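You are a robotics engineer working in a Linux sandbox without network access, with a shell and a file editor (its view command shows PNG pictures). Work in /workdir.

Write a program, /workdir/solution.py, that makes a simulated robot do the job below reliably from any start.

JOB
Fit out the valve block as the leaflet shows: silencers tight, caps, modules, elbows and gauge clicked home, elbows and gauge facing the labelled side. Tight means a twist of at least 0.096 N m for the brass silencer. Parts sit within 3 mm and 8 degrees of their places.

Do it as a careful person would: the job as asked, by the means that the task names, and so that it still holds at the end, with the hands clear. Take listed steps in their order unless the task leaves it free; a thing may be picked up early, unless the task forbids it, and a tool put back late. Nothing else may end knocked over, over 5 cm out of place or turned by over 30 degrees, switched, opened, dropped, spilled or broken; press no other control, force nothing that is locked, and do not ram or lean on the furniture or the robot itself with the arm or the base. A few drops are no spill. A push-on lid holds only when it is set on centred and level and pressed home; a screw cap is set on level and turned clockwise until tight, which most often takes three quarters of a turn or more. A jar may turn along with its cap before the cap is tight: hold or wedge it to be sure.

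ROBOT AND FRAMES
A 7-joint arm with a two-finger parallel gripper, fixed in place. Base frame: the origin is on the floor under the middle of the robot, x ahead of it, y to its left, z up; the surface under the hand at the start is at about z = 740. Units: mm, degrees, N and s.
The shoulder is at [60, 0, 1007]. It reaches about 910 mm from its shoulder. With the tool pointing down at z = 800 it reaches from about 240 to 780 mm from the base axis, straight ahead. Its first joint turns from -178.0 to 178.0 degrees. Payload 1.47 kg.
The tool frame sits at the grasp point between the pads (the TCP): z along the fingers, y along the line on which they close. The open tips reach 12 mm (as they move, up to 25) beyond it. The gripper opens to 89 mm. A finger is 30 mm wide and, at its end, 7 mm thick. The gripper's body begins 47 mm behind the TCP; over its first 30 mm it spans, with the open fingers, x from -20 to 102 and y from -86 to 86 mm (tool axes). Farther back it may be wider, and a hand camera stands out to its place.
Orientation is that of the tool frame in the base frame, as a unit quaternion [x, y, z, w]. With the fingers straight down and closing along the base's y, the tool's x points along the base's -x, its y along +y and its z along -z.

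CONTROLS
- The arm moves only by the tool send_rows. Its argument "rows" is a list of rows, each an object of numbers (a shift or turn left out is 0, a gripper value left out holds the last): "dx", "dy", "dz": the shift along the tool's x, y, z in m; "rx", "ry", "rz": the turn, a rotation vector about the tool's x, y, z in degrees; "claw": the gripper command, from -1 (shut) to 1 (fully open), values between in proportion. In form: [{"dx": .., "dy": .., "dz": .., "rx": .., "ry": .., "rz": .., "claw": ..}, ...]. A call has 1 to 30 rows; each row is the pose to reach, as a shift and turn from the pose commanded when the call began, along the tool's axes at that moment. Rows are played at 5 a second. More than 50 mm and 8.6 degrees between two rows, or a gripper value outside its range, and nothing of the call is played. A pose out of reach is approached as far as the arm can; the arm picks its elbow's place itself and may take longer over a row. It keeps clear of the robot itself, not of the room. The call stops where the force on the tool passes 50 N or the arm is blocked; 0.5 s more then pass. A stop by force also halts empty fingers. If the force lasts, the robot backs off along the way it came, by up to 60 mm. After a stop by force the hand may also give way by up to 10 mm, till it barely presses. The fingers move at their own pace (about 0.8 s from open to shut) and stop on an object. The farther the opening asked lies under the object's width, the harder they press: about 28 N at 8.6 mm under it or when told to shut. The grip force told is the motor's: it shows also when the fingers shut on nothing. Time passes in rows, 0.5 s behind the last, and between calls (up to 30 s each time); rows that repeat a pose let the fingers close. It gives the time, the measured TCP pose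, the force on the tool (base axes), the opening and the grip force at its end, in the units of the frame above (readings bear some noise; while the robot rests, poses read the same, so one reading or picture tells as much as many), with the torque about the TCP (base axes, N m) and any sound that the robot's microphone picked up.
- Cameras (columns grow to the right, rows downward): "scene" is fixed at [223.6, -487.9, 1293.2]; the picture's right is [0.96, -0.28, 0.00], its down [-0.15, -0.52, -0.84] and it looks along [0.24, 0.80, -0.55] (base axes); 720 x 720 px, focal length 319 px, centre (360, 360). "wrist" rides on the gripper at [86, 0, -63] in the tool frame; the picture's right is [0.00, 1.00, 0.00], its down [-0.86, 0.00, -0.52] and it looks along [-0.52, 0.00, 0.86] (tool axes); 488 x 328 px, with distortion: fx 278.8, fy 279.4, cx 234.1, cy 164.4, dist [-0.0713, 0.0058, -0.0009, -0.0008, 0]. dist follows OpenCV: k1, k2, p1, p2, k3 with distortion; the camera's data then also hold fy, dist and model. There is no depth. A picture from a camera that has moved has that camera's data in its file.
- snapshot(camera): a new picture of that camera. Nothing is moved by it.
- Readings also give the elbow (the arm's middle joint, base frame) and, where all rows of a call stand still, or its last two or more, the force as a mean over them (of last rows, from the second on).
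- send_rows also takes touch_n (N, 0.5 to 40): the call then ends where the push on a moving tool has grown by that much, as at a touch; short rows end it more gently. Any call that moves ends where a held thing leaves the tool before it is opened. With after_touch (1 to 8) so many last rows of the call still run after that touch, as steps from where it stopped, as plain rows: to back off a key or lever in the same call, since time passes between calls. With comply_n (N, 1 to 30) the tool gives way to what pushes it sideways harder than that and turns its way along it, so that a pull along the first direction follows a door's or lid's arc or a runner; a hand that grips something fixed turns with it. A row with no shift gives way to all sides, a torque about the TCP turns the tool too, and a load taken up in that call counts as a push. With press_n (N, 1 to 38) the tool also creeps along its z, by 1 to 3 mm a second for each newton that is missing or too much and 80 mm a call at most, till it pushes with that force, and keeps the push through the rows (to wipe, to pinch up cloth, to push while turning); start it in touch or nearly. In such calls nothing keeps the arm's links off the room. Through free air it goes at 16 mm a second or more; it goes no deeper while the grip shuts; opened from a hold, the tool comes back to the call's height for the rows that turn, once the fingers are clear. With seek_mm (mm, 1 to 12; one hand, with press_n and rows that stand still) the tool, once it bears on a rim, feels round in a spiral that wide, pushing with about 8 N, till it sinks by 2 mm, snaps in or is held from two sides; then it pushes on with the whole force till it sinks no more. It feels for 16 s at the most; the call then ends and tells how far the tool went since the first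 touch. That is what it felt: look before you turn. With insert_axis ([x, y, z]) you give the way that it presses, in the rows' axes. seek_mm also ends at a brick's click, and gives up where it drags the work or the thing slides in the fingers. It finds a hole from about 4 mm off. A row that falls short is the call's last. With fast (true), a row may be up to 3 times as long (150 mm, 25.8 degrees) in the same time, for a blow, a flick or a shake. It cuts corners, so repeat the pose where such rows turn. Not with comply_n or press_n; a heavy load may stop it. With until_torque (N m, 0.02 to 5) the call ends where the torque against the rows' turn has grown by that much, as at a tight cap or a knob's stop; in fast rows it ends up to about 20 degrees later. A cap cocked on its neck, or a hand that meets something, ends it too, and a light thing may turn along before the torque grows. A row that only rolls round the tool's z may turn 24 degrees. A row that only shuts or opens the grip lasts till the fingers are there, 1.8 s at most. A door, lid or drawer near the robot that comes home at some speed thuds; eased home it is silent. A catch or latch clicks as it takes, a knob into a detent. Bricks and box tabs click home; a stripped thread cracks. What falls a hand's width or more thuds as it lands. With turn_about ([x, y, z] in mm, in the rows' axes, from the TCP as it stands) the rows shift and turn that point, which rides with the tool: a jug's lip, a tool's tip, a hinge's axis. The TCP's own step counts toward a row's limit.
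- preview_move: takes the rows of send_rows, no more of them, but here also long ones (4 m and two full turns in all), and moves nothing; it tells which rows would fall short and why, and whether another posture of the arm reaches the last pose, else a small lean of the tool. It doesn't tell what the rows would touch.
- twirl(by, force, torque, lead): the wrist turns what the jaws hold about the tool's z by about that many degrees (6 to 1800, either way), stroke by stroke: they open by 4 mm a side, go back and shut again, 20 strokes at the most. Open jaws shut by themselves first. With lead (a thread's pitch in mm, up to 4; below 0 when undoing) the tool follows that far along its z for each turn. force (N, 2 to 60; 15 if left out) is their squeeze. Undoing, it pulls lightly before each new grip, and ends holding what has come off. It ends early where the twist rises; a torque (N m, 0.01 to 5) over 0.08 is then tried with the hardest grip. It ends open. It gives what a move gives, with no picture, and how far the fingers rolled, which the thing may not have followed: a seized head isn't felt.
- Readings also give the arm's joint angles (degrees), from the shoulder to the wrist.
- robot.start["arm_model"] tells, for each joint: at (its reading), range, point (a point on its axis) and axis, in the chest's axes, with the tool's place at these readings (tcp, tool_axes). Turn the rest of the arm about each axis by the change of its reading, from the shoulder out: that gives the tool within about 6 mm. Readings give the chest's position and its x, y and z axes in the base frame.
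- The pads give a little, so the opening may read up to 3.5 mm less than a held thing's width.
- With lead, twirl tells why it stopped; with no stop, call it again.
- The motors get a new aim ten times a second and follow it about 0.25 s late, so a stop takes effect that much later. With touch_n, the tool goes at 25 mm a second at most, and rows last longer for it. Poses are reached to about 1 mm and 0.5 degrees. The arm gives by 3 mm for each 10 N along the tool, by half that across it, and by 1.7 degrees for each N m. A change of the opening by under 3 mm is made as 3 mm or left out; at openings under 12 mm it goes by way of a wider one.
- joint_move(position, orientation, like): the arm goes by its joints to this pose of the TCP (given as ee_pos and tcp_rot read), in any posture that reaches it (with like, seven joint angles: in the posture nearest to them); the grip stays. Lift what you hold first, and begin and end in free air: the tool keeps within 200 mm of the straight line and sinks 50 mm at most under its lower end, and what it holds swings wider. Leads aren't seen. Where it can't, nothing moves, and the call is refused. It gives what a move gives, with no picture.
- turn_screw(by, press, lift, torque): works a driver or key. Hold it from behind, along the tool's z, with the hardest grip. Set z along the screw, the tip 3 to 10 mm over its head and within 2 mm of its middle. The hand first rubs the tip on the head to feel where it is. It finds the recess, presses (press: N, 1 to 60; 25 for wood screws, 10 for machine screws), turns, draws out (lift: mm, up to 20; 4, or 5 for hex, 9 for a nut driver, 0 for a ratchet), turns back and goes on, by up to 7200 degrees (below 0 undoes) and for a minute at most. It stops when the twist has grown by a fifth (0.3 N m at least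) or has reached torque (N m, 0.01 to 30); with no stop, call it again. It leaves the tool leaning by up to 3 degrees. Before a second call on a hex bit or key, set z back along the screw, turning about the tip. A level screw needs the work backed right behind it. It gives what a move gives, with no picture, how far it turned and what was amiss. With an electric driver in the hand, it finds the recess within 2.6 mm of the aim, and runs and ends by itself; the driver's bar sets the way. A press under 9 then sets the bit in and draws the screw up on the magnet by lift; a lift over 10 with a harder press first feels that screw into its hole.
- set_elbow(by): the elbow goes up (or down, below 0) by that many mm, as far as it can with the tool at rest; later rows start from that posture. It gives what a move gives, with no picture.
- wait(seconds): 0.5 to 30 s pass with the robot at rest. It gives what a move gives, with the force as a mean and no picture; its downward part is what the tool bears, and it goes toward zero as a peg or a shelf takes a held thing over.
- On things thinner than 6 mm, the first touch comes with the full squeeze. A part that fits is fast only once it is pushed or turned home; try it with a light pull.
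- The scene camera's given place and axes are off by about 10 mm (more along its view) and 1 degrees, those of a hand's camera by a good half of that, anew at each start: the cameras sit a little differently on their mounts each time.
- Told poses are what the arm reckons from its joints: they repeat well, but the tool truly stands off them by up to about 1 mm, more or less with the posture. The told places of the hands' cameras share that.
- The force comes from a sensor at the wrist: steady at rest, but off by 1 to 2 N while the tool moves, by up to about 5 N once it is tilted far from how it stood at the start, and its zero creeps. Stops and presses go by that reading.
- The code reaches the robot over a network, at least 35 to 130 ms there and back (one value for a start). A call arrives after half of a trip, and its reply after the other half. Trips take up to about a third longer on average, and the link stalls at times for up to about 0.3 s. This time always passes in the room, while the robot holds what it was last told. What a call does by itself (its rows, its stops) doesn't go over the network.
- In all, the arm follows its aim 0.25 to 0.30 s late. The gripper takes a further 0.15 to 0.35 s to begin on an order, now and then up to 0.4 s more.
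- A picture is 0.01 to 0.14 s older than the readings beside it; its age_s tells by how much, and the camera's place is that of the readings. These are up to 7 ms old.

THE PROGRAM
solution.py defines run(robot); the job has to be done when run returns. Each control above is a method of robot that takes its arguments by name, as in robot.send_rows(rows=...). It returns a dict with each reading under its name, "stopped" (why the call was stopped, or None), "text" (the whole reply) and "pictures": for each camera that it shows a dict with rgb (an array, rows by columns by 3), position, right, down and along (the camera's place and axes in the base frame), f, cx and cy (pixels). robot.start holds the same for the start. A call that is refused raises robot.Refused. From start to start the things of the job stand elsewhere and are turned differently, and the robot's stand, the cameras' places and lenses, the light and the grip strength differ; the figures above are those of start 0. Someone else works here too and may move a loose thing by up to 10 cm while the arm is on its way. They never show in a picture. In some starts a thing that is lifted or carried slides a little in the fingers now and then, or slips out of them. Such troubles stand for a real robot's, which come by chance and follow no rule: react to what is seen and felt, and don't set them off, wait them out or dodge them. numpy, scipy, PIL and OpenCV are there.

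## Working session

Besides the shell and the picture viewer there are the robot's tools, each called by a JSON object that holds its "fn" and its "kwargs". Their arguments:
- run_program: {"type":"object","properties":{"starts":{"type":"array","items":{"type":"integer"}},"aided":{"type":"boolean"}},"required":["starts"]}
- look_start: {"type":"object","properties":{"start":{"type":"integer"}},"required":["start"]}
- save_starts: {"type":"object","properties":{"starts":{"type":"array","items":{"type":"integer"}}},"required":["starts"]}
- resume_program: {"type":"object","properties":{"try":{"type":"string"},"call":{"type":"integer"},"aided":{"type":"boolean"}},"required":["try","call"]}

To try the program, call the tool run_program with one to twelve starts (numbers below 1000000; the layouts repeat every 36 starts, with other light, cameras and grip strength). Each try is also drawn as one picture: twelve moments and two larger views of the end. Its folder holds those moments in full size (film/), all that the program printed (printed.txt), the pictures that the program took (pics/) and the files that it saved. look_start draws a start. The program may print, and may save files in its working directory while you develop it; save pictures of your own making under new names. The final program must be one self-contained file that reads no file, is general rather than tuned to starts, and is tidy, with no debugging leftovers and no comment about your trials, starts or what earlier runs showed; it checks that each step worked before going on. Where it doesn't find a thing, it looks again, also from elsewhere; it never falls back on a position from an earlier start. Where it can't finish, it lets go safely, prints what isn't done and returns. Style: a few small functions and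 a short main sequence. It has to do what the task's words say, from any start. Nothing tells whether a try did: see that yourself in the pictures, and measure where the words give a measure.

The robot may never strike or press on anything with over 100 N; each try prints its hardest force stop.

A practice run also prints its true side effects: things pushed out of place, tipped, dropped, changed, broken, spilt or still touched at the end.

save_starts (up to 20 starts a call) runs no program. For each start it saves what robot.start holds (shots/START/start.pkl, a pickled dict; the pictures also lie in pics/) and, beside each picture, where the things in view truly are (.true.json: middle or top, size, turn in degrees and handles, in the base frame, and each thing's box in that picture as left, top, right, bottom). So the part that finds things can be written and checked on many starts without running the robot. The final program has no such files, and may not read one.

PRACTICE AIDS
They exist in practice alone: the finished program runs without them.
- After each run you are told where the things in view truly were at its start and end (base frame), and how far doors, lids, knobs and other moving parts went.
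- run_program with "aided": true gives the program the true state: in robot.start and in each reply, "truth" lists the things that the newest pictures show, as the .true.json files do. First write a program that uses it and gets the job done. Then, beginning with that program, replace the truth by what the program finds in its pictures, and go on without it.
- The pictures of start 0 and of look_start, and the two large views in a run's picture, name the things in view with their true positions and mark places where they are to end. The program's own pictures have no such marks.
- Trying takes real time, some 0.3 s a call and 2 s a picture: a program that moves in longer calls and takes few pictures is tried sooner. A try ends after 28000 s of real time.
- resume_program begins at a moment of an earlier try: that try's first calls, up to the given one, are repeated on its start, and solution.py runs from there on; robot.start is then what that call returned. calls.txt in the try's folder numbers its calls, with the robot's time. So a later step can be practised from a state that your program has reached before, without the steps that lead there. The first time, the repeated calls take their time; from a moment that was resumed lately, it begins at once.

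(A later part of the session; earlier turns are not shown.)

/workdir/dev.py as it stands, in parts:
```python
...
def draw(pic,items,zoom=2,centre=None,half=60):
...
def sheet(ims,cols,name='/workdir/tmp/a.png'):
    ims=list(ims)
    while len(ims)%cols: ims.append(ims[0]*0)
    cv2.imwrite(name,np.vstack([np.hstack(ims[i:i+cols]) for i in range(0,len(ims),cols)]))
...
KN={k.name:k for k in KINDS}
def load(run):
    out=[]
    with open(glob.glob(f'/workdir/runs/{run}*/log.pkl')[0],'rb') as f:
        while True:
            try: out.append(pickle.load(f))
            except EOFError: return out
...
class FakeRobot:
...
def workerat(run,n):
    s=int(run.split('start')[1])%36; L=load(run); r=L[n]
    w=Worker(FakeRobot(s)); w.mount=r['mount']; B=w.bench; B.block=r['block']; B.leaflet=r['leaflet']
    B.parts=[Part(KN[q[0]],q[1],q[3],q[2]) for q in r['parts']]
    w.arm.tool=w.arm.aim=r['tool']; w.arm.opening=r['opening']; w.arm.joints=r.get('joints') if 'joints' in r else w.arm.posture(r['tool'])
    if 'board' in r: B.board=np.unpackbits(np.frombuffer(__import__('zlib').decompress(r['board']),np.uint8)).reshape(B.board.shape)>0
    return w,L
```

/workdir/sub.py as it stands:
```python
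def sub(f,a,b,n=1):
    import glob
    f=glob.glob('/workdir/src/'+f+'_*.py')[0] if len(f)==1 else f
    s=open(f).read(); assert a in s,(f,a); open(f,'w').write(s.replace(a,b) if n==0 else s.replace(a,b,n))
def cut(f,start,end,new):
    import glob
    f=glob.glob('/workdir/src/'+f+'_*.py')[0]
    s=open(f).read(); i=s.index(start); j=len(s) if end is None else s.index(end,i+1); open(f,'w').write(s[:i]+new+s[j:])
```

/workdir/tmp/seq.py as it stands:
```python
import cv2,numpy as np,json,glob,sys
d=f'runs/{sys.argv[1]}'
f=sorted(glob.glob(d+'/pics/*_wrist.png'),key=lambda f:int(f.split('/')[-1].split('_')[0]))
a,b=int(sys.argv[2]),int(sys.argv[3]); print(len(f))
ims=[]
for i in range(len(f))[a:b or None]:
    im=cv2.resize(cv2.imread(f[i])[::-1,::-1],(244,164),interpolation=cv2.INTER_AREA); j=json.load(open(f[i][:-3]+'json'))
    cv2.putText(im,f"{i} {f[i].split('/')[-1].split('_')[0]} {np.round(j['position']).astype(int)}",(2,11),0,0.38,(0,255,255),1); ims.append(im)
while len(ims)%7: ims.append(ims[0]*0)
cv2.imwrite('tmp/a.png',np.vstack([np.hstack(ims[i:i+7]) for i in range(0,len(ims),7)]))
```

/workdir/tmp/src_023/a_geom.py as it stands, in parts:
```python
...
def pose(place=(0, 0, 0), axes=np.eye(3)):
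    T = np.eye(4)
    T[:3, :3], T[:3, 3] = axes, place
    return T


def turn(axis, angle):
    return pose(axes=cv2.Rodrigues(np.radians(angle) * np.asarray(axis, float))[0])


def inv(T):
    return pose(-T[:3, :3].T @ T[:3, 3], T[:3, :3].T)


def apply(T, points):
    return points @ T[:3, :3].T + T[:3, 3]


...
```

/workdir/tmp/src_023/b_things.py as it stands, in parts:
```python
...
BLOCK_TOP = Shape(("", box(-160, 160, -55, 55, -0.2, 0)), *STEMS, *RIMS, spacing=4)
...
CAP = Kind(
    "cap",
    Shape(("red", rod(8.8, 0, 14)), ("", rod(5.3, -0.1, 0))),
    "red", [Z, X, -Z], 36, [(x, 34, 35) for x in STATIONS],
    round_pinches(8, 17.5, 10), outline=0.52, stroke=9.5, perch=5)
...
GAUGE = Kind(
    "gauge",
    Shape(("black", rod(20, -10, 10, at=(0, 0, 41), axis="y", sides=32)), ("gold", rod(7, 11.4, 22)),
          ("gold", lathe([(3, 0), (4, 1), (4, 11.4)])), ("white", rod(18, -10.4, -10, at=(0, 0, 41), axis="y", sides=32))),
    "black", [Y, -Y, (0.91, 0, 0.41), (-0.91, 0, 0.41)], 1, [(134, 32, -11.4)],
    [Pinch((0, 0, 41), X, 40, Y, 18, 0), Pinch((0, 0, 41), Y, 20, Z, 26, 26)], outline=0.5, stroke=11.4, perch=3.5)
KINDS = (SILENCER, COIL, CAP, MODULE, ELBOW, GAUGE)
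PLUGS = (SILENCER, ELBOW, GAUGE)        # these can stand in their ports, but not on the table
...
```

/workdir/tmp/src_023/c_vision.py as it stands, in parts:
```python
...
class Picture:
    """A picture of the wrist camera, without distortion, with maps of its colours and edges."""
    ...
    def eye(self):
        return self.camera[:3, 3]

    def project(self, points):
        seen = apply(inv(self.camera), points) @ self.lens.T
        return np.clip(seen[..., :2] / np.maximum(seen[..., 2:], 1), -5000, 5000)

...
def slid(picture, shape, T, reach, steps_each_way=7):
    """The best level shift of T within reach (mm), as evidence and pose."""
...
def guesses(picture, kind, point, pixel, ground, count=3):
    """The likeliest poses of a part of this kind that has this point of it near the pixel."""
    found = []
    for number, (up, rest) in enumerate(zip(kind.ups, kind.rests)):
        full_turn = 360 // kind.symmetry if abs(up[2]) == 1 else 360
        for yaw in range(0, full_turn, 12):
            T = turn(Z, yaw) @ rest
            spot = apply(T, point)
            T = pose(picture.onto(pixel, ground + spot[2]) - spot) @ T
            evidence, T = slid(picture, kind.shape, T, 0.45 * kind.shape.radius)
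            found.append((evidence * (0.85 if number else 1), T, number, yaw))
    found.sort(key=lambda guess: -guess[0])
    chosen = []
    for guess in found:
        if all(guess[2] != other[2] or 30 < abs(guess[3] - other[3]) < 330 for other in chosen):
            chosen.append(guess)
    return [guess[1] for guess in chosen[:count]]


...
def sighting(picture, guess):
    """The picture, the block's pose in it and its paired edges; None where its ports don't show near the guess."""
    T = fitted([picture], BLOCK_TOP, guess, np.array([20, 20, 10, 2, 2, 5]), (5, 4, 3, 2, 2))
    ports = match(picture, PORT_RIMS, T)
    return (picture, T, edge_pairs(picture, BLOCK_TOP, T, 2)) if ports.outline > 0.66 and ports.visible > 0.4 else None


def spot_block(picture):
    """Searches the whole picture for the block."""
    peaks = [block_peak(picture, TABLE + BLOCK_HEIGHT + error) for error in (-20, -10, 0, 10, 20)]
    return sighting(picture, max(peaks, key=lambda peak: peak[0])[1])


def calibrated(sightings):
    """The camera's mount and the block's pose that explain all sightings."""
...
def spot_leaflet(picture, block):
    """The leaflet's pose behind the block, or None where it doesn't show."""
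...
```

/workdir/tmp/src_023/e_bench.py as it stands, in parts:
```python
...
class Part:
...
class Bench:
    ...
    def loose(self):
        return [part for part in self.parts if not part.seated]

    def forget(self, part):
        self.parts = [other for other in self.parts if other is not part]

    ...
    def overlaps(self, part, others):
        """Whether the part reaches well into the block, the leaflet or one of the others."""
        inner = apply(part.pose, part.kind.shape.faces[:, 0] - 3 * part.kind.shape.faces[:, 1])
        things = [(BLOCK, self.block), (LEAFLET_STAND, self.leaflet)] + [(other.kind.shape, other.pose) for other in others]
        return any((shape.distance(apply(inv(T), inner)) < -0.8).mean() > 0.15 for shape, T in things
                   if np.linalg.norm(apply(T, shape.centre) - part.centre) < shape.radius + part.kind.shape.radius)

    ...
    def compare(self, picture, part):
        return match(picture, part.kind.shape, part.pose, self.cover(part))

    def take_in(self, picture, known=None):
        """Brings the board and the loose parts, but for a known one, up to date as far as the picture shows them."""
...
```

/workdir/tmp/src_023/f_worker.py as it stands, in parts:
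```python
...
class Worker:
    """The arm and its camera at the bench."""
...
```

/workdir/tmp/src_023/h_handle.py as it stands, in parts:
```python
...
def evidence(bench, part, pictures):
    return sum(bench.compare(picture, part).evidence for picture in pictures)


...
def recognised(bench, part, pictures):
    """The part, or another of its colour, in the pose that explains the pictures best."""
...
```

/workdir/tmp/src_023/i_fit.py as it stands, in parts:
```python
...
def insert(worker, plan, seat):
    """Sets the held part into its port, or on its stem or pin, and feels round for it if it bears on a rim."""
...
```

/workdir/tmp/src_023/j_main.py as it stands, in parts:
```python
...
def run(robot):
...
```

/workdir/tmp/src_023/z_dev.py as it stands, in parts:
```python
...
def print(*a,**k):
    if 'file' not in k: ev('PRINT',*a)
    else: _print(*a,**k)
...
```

View /workdir/tmp/a.png

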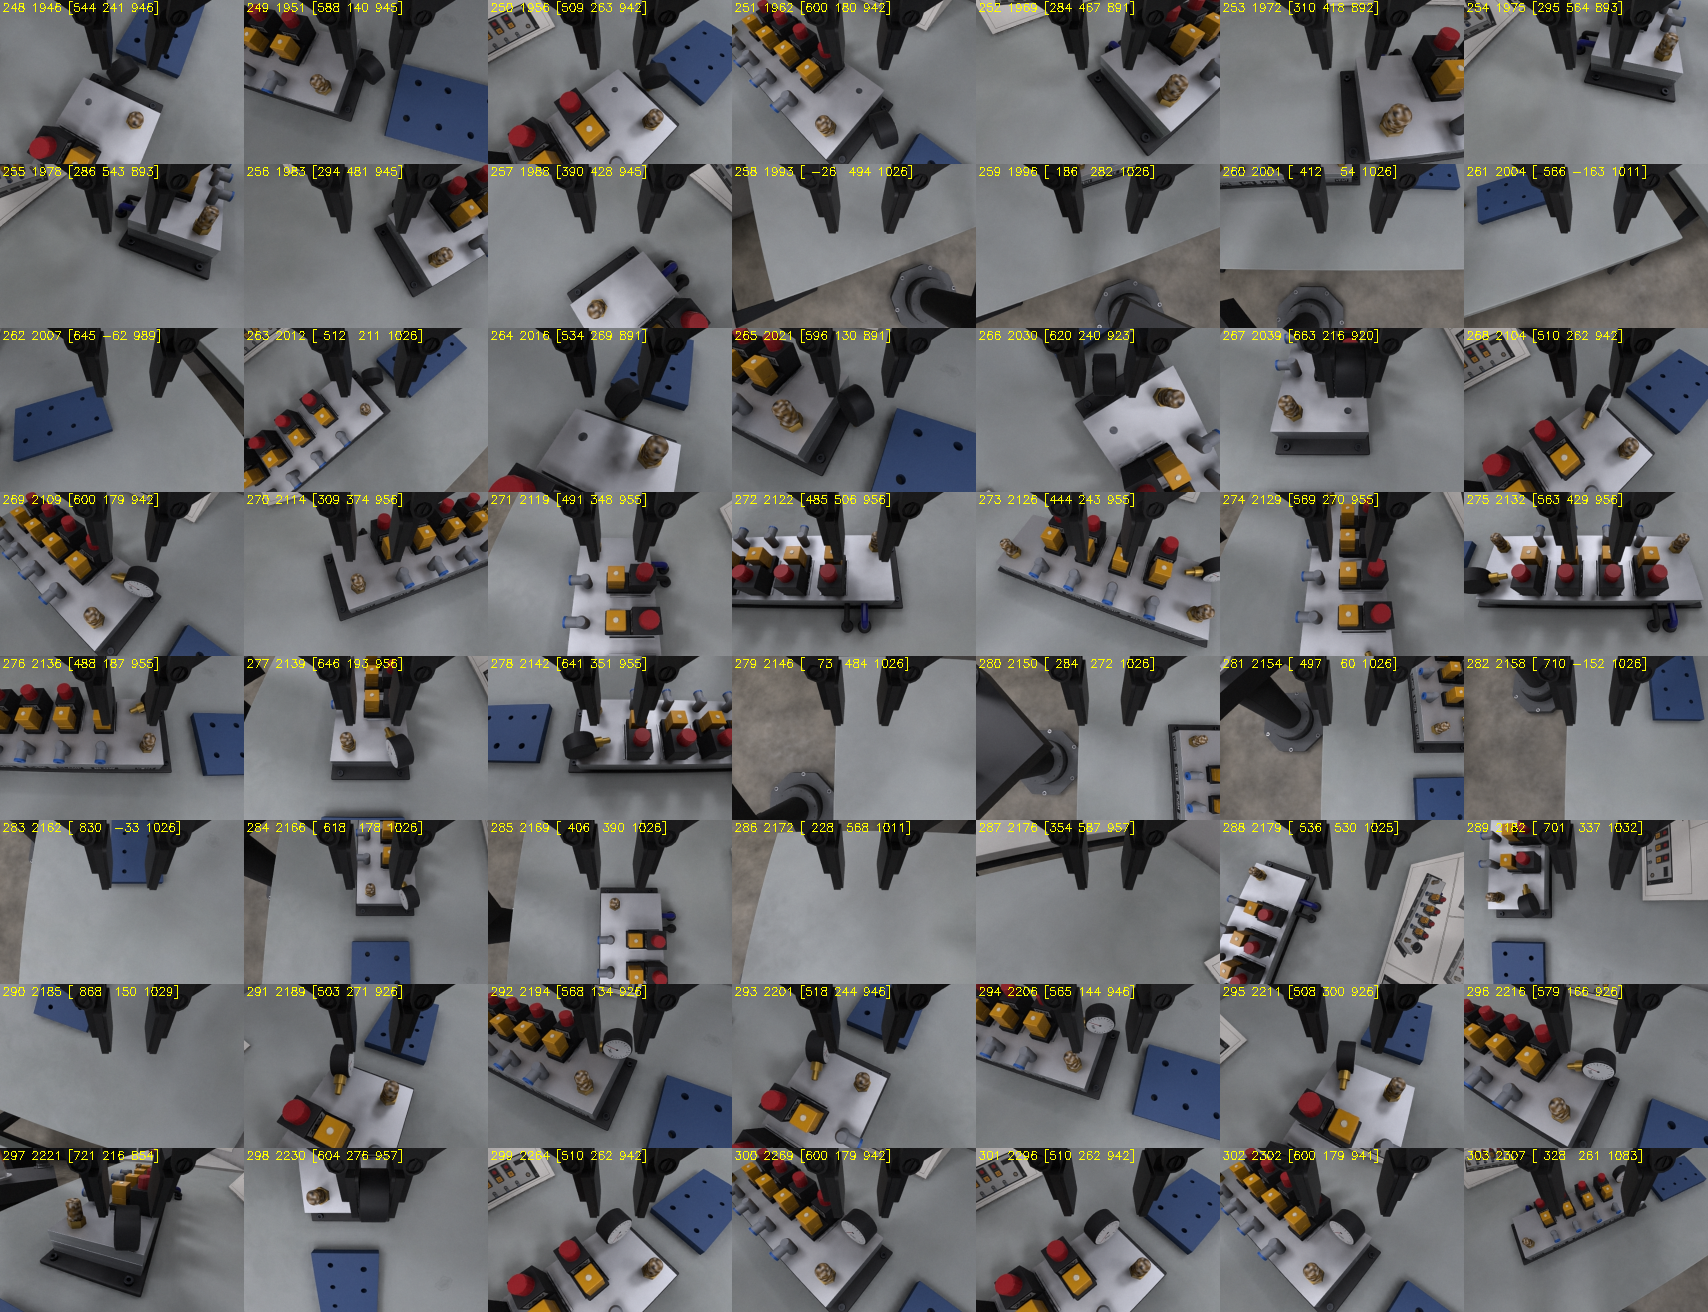

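```bash
cd /workdir && python tmp/seq.py 023_start35 -98 -56
```

```text
304
```

View /workdir/tmp/a.png

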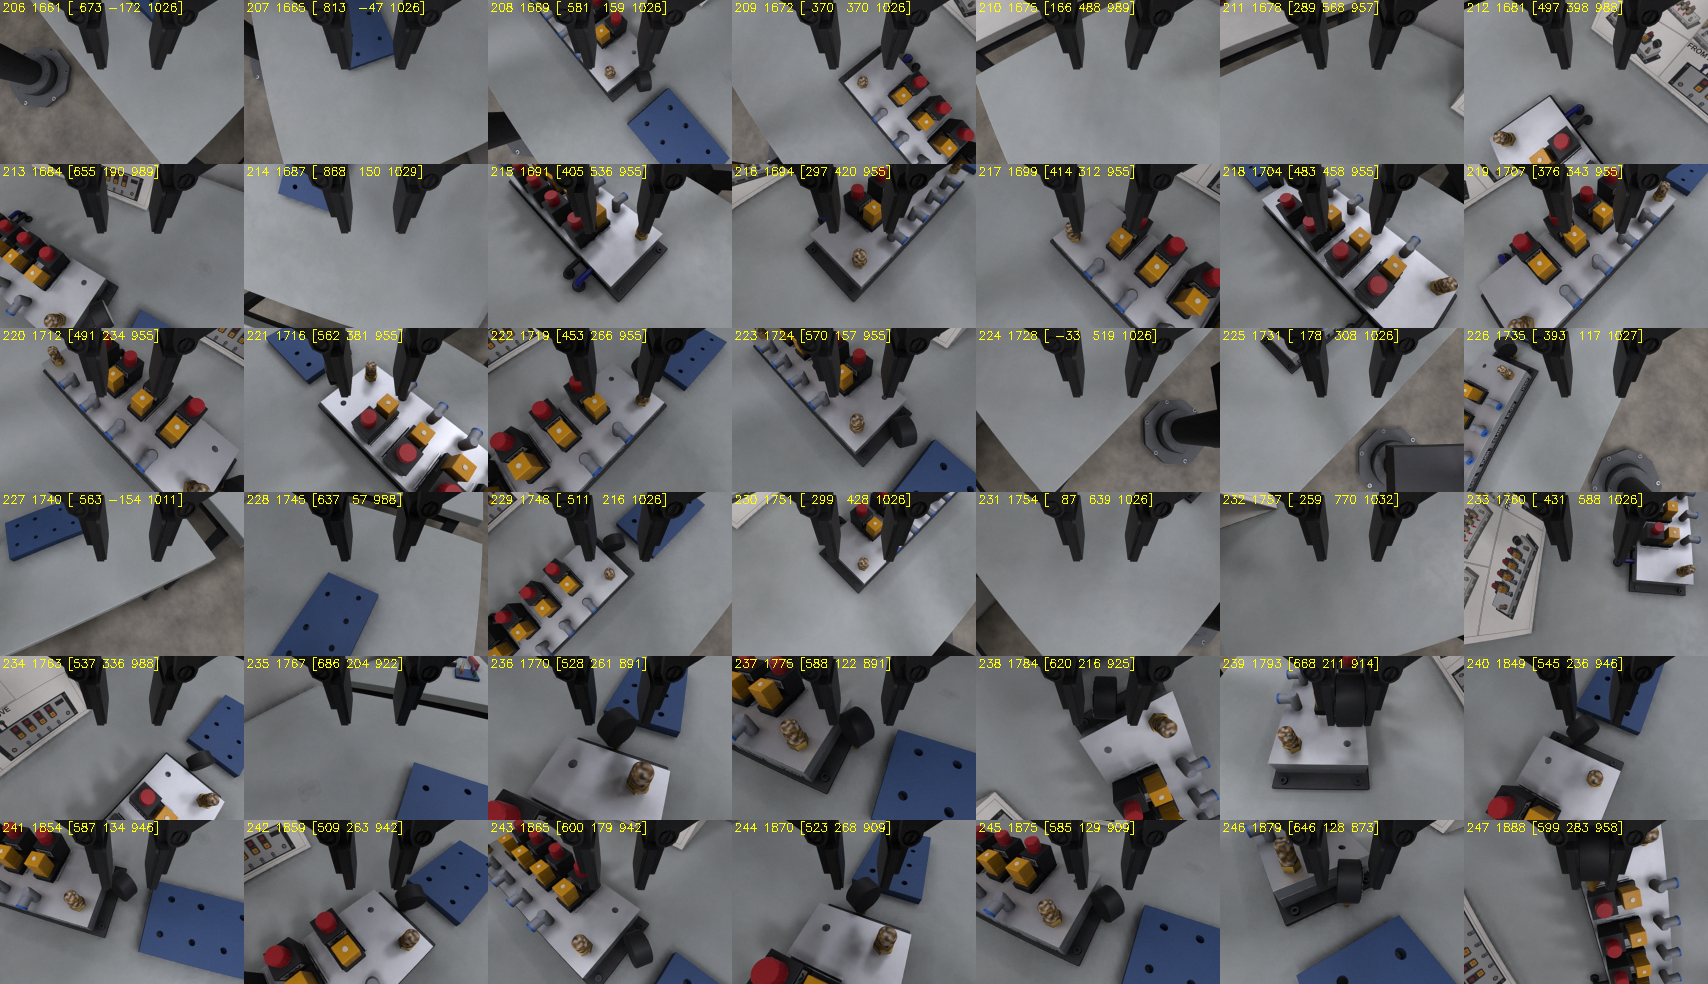

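{"fn": "save_starts", "kwargs": {"starts": [30,31,32,33,34,35]}}

```text
shots/30: start.pkl, pics/000_scene.true.json, pics/000_wrist.true.json
shots/31: start.pkl, pics/000_scene.true.json, pics/000_wrist.true.json
shots/32: start.pkl, pics/000_scene.true.json, pics/000_wrist.true.json
shots/33: start.pkl, pics/000_scene.true.json, pics/000_wrist.true.json
shots/34: start.pkl, pics/000_scene.true.json, pics/000_wrist.true.json
shots/35: start.pkl, pics/000_scene.true.json, pics/000_wrist.true.json
```

```bash
cd /workdir && python tmp/seq.py 023_start35 0 56
```

```text
304
```

View /workdir/tmp/a.png

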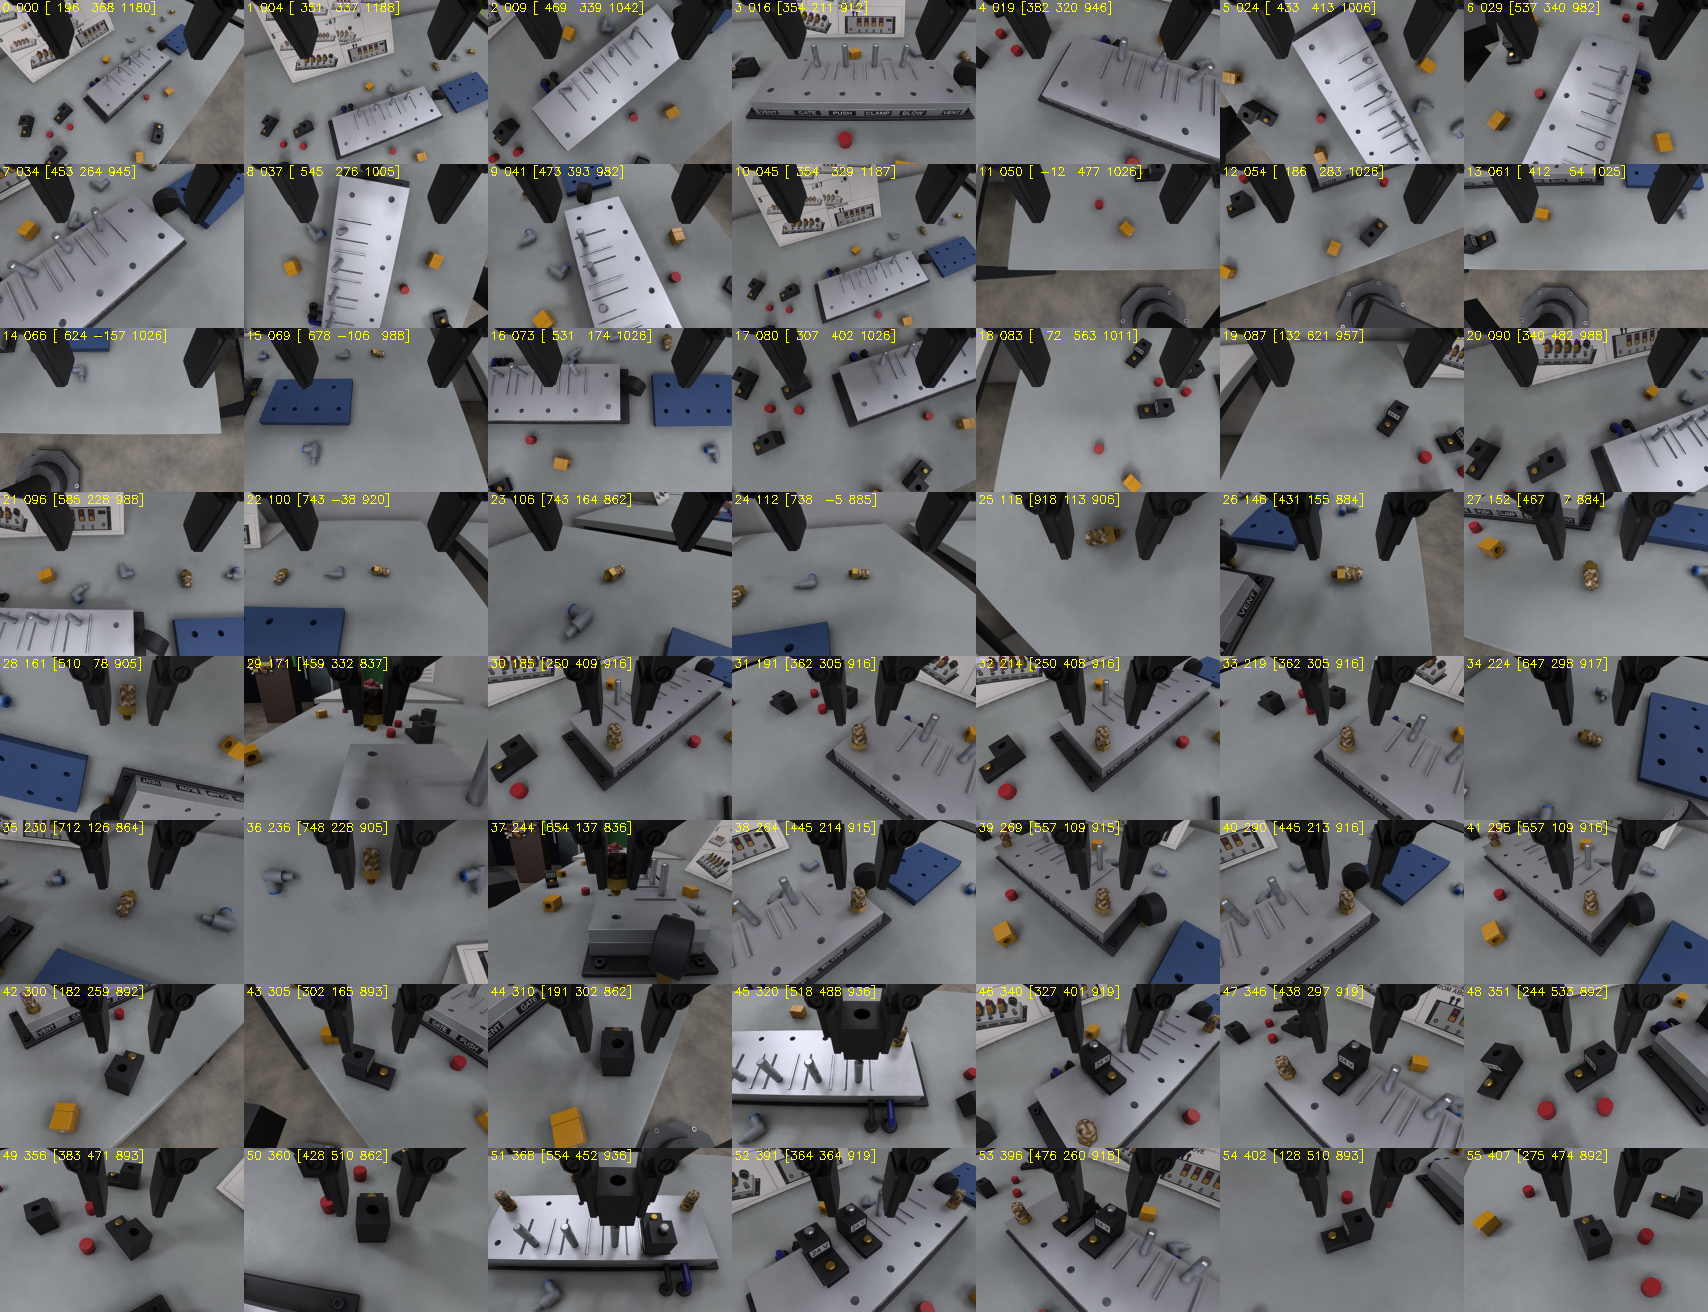

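```bash
cd /workdir && cat > tmp/plain.py <<'E'
exec(open('/workdir/dev.py').read())
from PIL import Image
class Plain:
    def __init__(s,run):
        s.files=sorted(glob.glob(f'/workdir/runs/{run}/pics/*_wrist.png'),key=lambda f:int(f.split('/')[-1].split('_')[0]))
        s.w=w=Worker(FakeRobot(int(run.split('start')[1])%36)); s.mount=np.eye(4)
        st=w.arm.robot.start; s.tc=pose((86,0,-63),w.told_camera[:3,:3]) if int(run.split('start')[1])>35 else w.told_camera
        for i in range(4):
            seen=spot_block(s.pic(i,89))
            if seen: break
        S=[seen]; s.mount,block=calibrated(S)
        for j in range(i+2,i+10):
            p=s.pic(j,89); S+=filter(None,[sighting(p,slid(p,BLOCK_TOP,block,16,14)[1])]); s.mount,block=calibrated(S)
        w.bench.block=block; w.mount=s.mount; w.bench.leaflet=spot_leaflet(s.pic(i+1,89),block)
        if w.bench.leaflet is None: w.bench.leaflet=block@pose((0,220,-35))
    def pic(s,i,opening=52):
        j=json.load(open(s.files[i][:-3]+'json')); j['rgb']=np.array(Image.open(s.files[i]).convert('RGB'))
        told=pose(j['position'],np.transpose([j['right'],j['down'],j['along']]))
        return Picture(j,told@inv(s.tc),opening,s.mount)
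    def seat(s,n):
        B=s.w.bench; B.parts=[Part(k,B.block@pose(p),seated=True) for k,p in [(k,p) for k in KINDS for p in k.seats][:n]]
E
cat > tmp/k10.py <<'E'
exec(open('/workdir/tmp/plain.py').read())
R=Plain('023_start35'); R.seat(18); B=R.w.bench; print(B.block[:3,3],R.mount[:3,3])
ims=[]
for a,b in ((236,237),(244,245),(264,265)):
    ps=[R.pic(a),R.pic(b)]
    c=apply(B.block,np.array([182,0,5.]))
    old=Part(GAUGE,pose(c)@turn(Z,45)@pose(-GAUGE.rests[2][:3,3]*Z)@GAUGE.rests[2]@pose(-GAUGE.mark))
    old.pose=pose(c-apply(old.pose,GAUGE.mark))@old.pose
    t=time.time(); q=recognised(B,old,ps)
    print(a,q.kind.name,apply(inv(B.block),apply(q.pose,q.kind.mark)),'z',(inv(B.block)@q.pose)[:3,2],'y',(inv(B.block)@q.pose)[:3,1],'ev %.0f'%evidence(B,q,ps),[(round(m.colour,2),round(m.outline,2),round(m.visible,2)) for m in (B.compare(p,q) for p in ps)],B.overlaps(q,B.parts),'%.0fs'%(time.time()-t))
    ims+=[draw(p,[(q.kind.shape,q.pose)],2.5,c,70) for p in ps]
sheet(ims,4)
E
python tmp/k10.py
```

```text
[487.33 346.57 774.71] [ 3.43 10.58  2.82]
236 gauge [193.93  13.18  -7.04] z [-0.12 -0.87  0.47] y [-0.92  0.27  0.27] ev 315 [(np.float64(0.93), np.float64(0.37), np.float64(1.0)), (np.float64(0.82), np.float64(0.23), np.float64(1.0))] False 1s
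244 gauge [187.11   8.63   2.6 ] z [-0.81  0.53  0.26] y [ 0.   -0.44  0.9 ] ev 696 [(np.float64(0.85), np.float64(0.32), np.float64(1.0)), (np.float64(0.83), np.float64(0.37), np.float64(1.0))] False 1s
264 gauge [187.73  10.43   3.47] z [ 0.82 -0.49  0.31] y [-0.51 -0.86 -0.01] ev 1417 [(np.float64(0.87), np.float64(0.52), np.float64(0.87)), (np.float64(0.97), np.float64(0.61), np.float64(0.94))] False 1s
```

View /workdir/tmp/a.png

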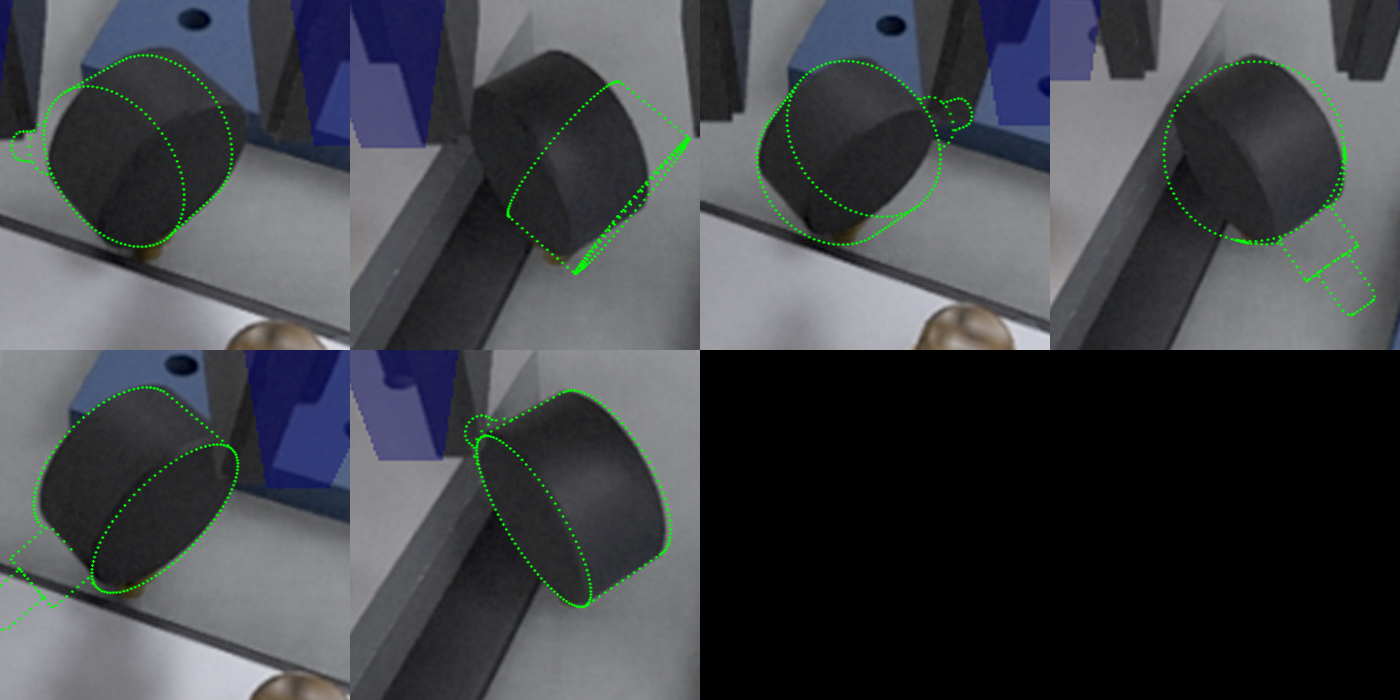

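```bash
cd /workdir && cat > tmp/e26.py <<'E'
from sub import *
sub('c','''    found = []
    for number, (up, rest) in enumerate(zip(kind.ups, kind.rests)):
        full_turn = 360 // kind.symmetry if abs(up[2]) == 1 else 360
''','''    found, on_tip = [], [np.eye(4)] * (kind in PLUGS)       # a plug stands so where it leans on something
    for number, rest in enumerate(kind.rests + on_tip):
        full_turn = 360 // kind.symmetry if abs(rest[2, 2]) == 1 else 360
''')
E
python -c "import sys; sys.path.insert(0,'.'); exec(open('tmp/e26.py').read())"; python - <<'E'
exec(open('/workdir/dev.py').read())
print([[abs(r[2,2])==1 for r in k.rests] for k in KINDS])
E
sed -i 's/(round(m.colour,2),round(m.outline,2),round(m.visible,2))/"%.2f %.2f %.2f"%(m.colour,m.outline,m.visible)/' tmp/k10.py; python tmp/k10.py
```

```text
[[np.False_, np.False_, np.True_], [np.True_, np.False_, np.False_, np.False_, np.True_, np.False_], [np.True_, np.False_, np.True_], [np.False_, np.True_, np.True_], [np.False_, np.False_, np.True_], [np.False_, np.False_, np.False_, np.False_]]
[487.33 346.57 774.71] [ 3.43 10.58  2.82]
236 gauge [185.72   6.61   4.82] z [-0.02 -0.03  1.  ] y [-0.5  -0.86 -0.03] ev 1711 ['1.00 0.61 1.00', '0.99 0.64 1.00'] False 1s
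244 gauge [186.4    8.4    4.78] z [ 0.02 -0.04  1.  ] y [-0.51 -0.86 -0.02] ev 1778 ['0.99 0.60 1.00', '0.99 0.69 1.00'] False 1s
264 gauge [187.9    9.5    4.71] z [-0.02 -0.02  1.  ] y [-0.53 -0.85 -0.03] ev 1684 ['0.99 0.60 1.00', '0.99 0.67 1.00'] False 1s
```

View /workdir/tmp/a.png

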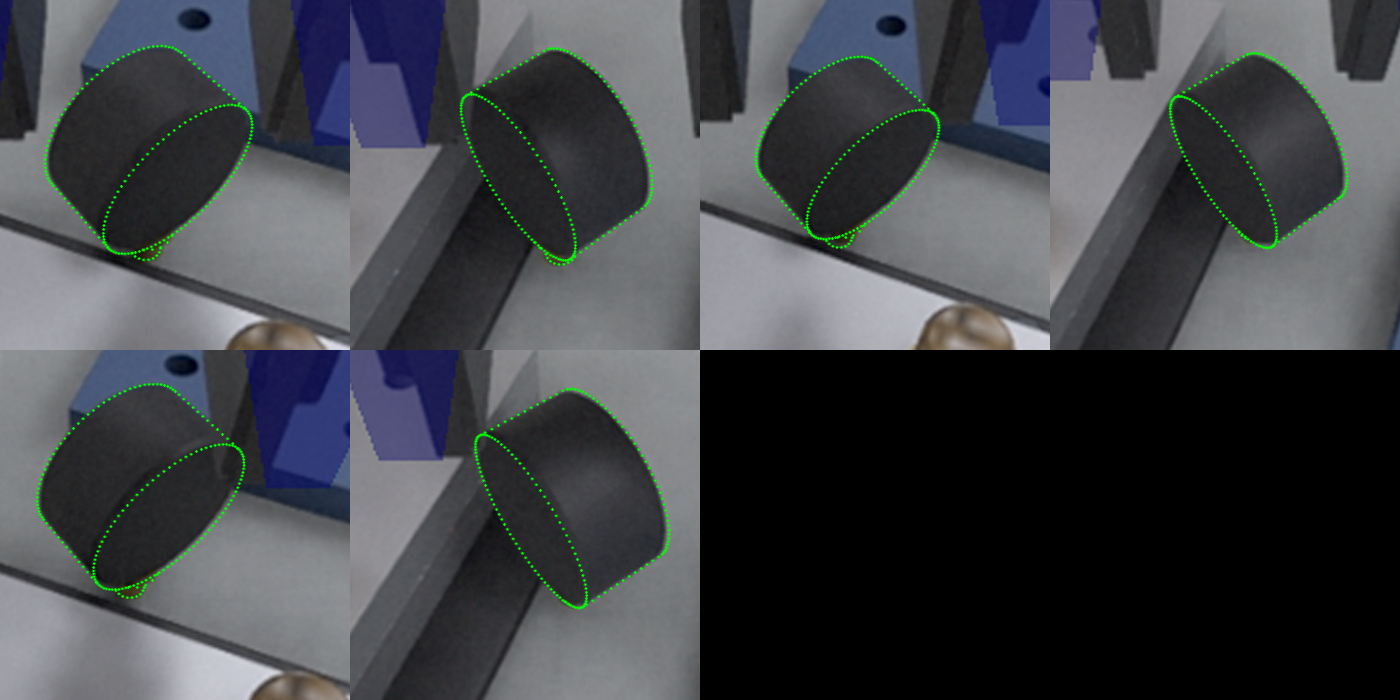

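```bash
cd /workdir && cat > tmp/k11.py <<'E'
exec(open('/workdir/tmp/plain.py').read())
R=Plain('023_start35'); B=R.w.bench
for i,n,o in ((13,0,89),(15,0,89),(16,0,89),(21,0,89),(208,18,52),(223,18,52),(229,18,52),(234,18,52),(263,18,52)):
    R.seat(n); B.take_in(R.pic(i,o)); print(i,[(apply(inv(B.block),q.centre).round(),q.pose[2,:3].round(1)) for q in B.loose() if q.kind in (GAUGE,)],len(B.loose()))
E
python tmp/k11.py; python tmp/seq.py 023_start35 150 199
```

```text
13 [] 2
15 [] 3
16 [(array([185.,   6.,  -4.]), array([ 0., -0.,  1.]))] 7
21 [(array([185.,   7.,  -4.]), array([ 0., -0.,  1.]))] 6
208 [(array([185.,   7.,  -4.]), array([ 0., -0.,  1.]))] 1
223 [(array([185.,   6.,  -4.]), array([ 0., -0.,  1.]))] 1
229 [] 0
234 [(array([186.,   7.,  -4.]), array([-0., -0.,  1.])), (array([216., 291., -19.]), array([0.9, 0. , 0.4]))] 2
263 [] 0
304
```

View /workdir/tmp/a.png

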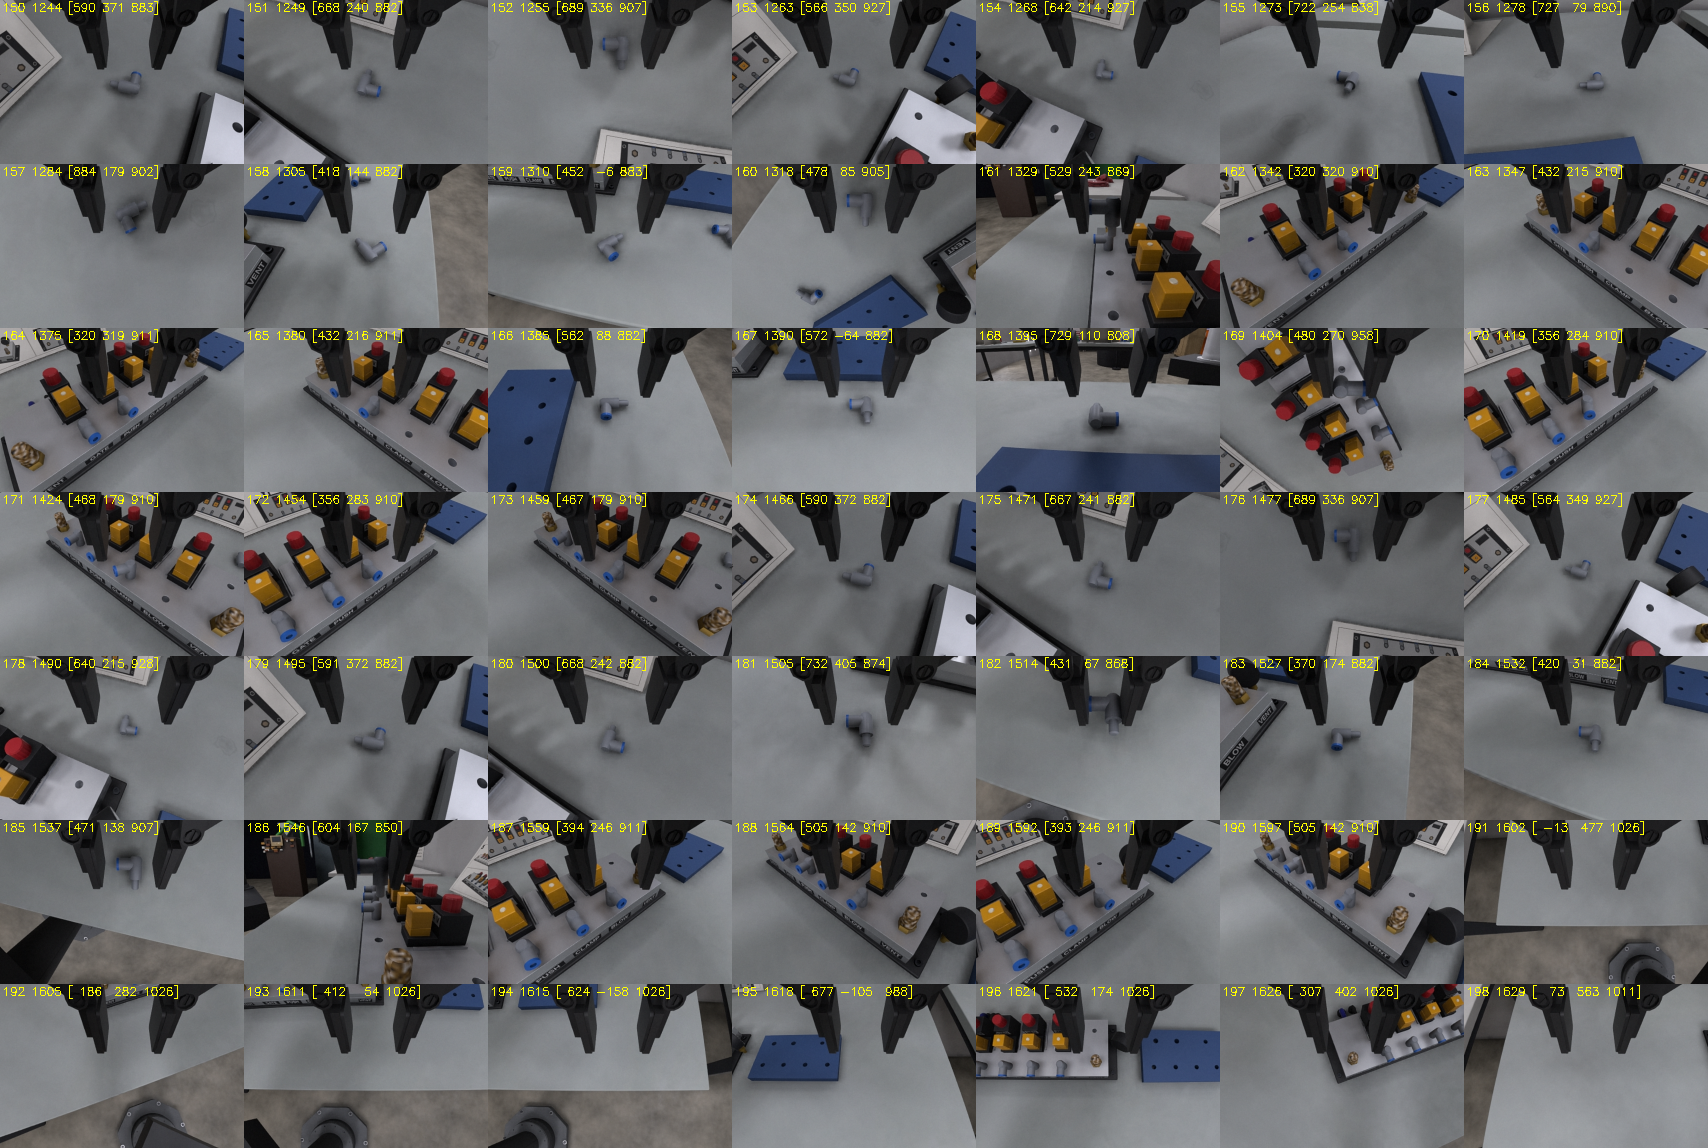

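```bash
cd /workdir && cat > tmp/k12.py <<'E'
import sys
exec(open('/workdir/dev.py').read())
ALL=PLUGS
n=ch=0
for run in sys.argv[1:]:
    w,L=workerat(run,20); B=w.bench
    for i in range(len(L)-2):
        r=L[i]
        if 'inspect' in r['where'][-3:] and 'inspect' in L[i+1]['where'][-3:] and 'inspect' not in L[i-1]['where'][-3:]:
            B.parts=[Part(KN[q[0]],q[1],q[3],q[2]) for q in r['parts']]; B.board=np.unpackbits(np.frombuffer(__import__('zlib').decompress(r['board']),np.uint8)).reshape(B.board.shape)>0
            ps=[pic(r),pic(L[i+1])]
            part=min(B.loose(),key=lambda q:sum(np.linalg.norm(p.project(q.centre)-p.lens[:2,2]) for p in ps))
            if part.kind is CAP: continue
            B.forget(part); res=[]
            for PLUGS in ((),ALL): res.append(recognised(B,part,ps))
            a,b=res; n+=1
            if a.kind is not b.kind or np.linalg.norm(a.centre-b.centre)>1 or a.pose[:3,2]@b.pose[:3,2]<0.99:
                ch+=1; print(run,i,a.kind.name,b.kind.name,a.centre,b.centre,a.pose[2,:3],b.pose[2,:3],'%.0f %.0f'%(evidence(B,a,ps),evidence(B,b,ps)),flush=True)
    del L
print(n,'inspected',ch,'changed')
E
ls -d runs/019_start* runs/018_start* | tr '\n' ' '; (timeout 500 python tmp/k12.py 019_start36 019_start37 019_start40 019_start41 > tmp/o1.txt 2>&1 &); timeout 500 python tmp/k12.py 019_start38 019_start45 019_start49 018_start10 > tmp/o2.txt 2>&1; sleep 20; echo; cat tmp/o1.txt tmp/o2.txt; grep -n -i refus runs/023_start34/calls.txt | head
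```

```text
runs/018_start10 runs/018_start11 runs/018_start12 runs/018_start13 runs/018_start14 runs/018_start15 runs/018_start16 runs/018_start17 runs/018_start6 runs/018_start7 runs/019_start18 runs/019_start19 runs/019_start36 runs/019_start37 runs/019_start38 runs/019_start39 runs/019_start40 runs/019_start41 runs/019_start44 runs/019_start45 
019_start45 426 elbow elbow [471.87 409.26 749.14] [463.65 405.62 752.45] [ 1.   -0.02  0.03] [-0.49 -0.09  0.87] 18 69
Traceback (most recent call last):
  File "/workdir/tmp/k12.py", line 6, in <module>
    w,L=workerat(run,20); B=w.bench
        ~~~~~~~~^^^^^^^^
  File "<string>", line 41, in workerat
  File "<string>", line 33, in load
IndexError: list index out of range
```

```bash
cd /workdir && ls src && cmp solution.py tmp/sol_023.py && echo same; diff -r src tmp/src_023; cat tmp/o1.txt tmp/o2.txt 2>/dev/null | tail -20; ps aux | grep python | head; wc -l solution.py
```

```text
a_geom.py
b_things.py
c_vision.py
d_arm.py
e_bench.py
f_worker.py
g_plan.py
h_handle.py
i_fit.py
j_main.py
z_dev.py
z_drop.py
z_roll.py
same
diff -r src/c_vision.py tmp/src_023/c_vision.py
213,215c213,215
<     found, on_tip = [], [np.eye(4)] * (kind in PLUGS)       # a plug stands so where it leans on something
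<     for number, rest in enumerate(kind.rests + on_tip):
<         full_turn = 360 // kind.symmetry if abs(rest[2, 2]) == 1 else 360
---
>     found = []
>     for number, (up, rest) in enumerate(zip(kind.ups, kind.rests)):
>         full_turn = 360 // kind.symmetry if abs(up[2]) == 1 else 360
019_start37 88 gauge gauge [625.78 335.69 750.47] [610.63 329.21 759.25] [ 0.72 -0.34  0.61] [ 0.28 -0.4   0.88] -266 -349
019_start45 426 elbow elbow [471.87 409.26 749.14] [463.65 405.62 752.45] [ 1.   -0.02  0.03] [-0.49 -0.09  0.87] 18 69
Traceback (most recent call last):
  File "/workdir/tmp/k12.py", line 6, in <module>
    w,L=workerat(run,20); B=w.bench
        ~~~~~~~~^^^^^^^^
  File "<string>", line 41, in workerat
  File "<string>", line 33, in load
IndexError: list index out of range
agent     7960  0.0  0.0   7696  3240 ?        S    18:13   0:00 timeout 500 python tmp/k12.py 019_start36 019_start37 019_start40 019_start41
agent     7992  0.0  0.0   4320  2664 ?        S    18:15   0:00 grep python
1718 solution.py
```

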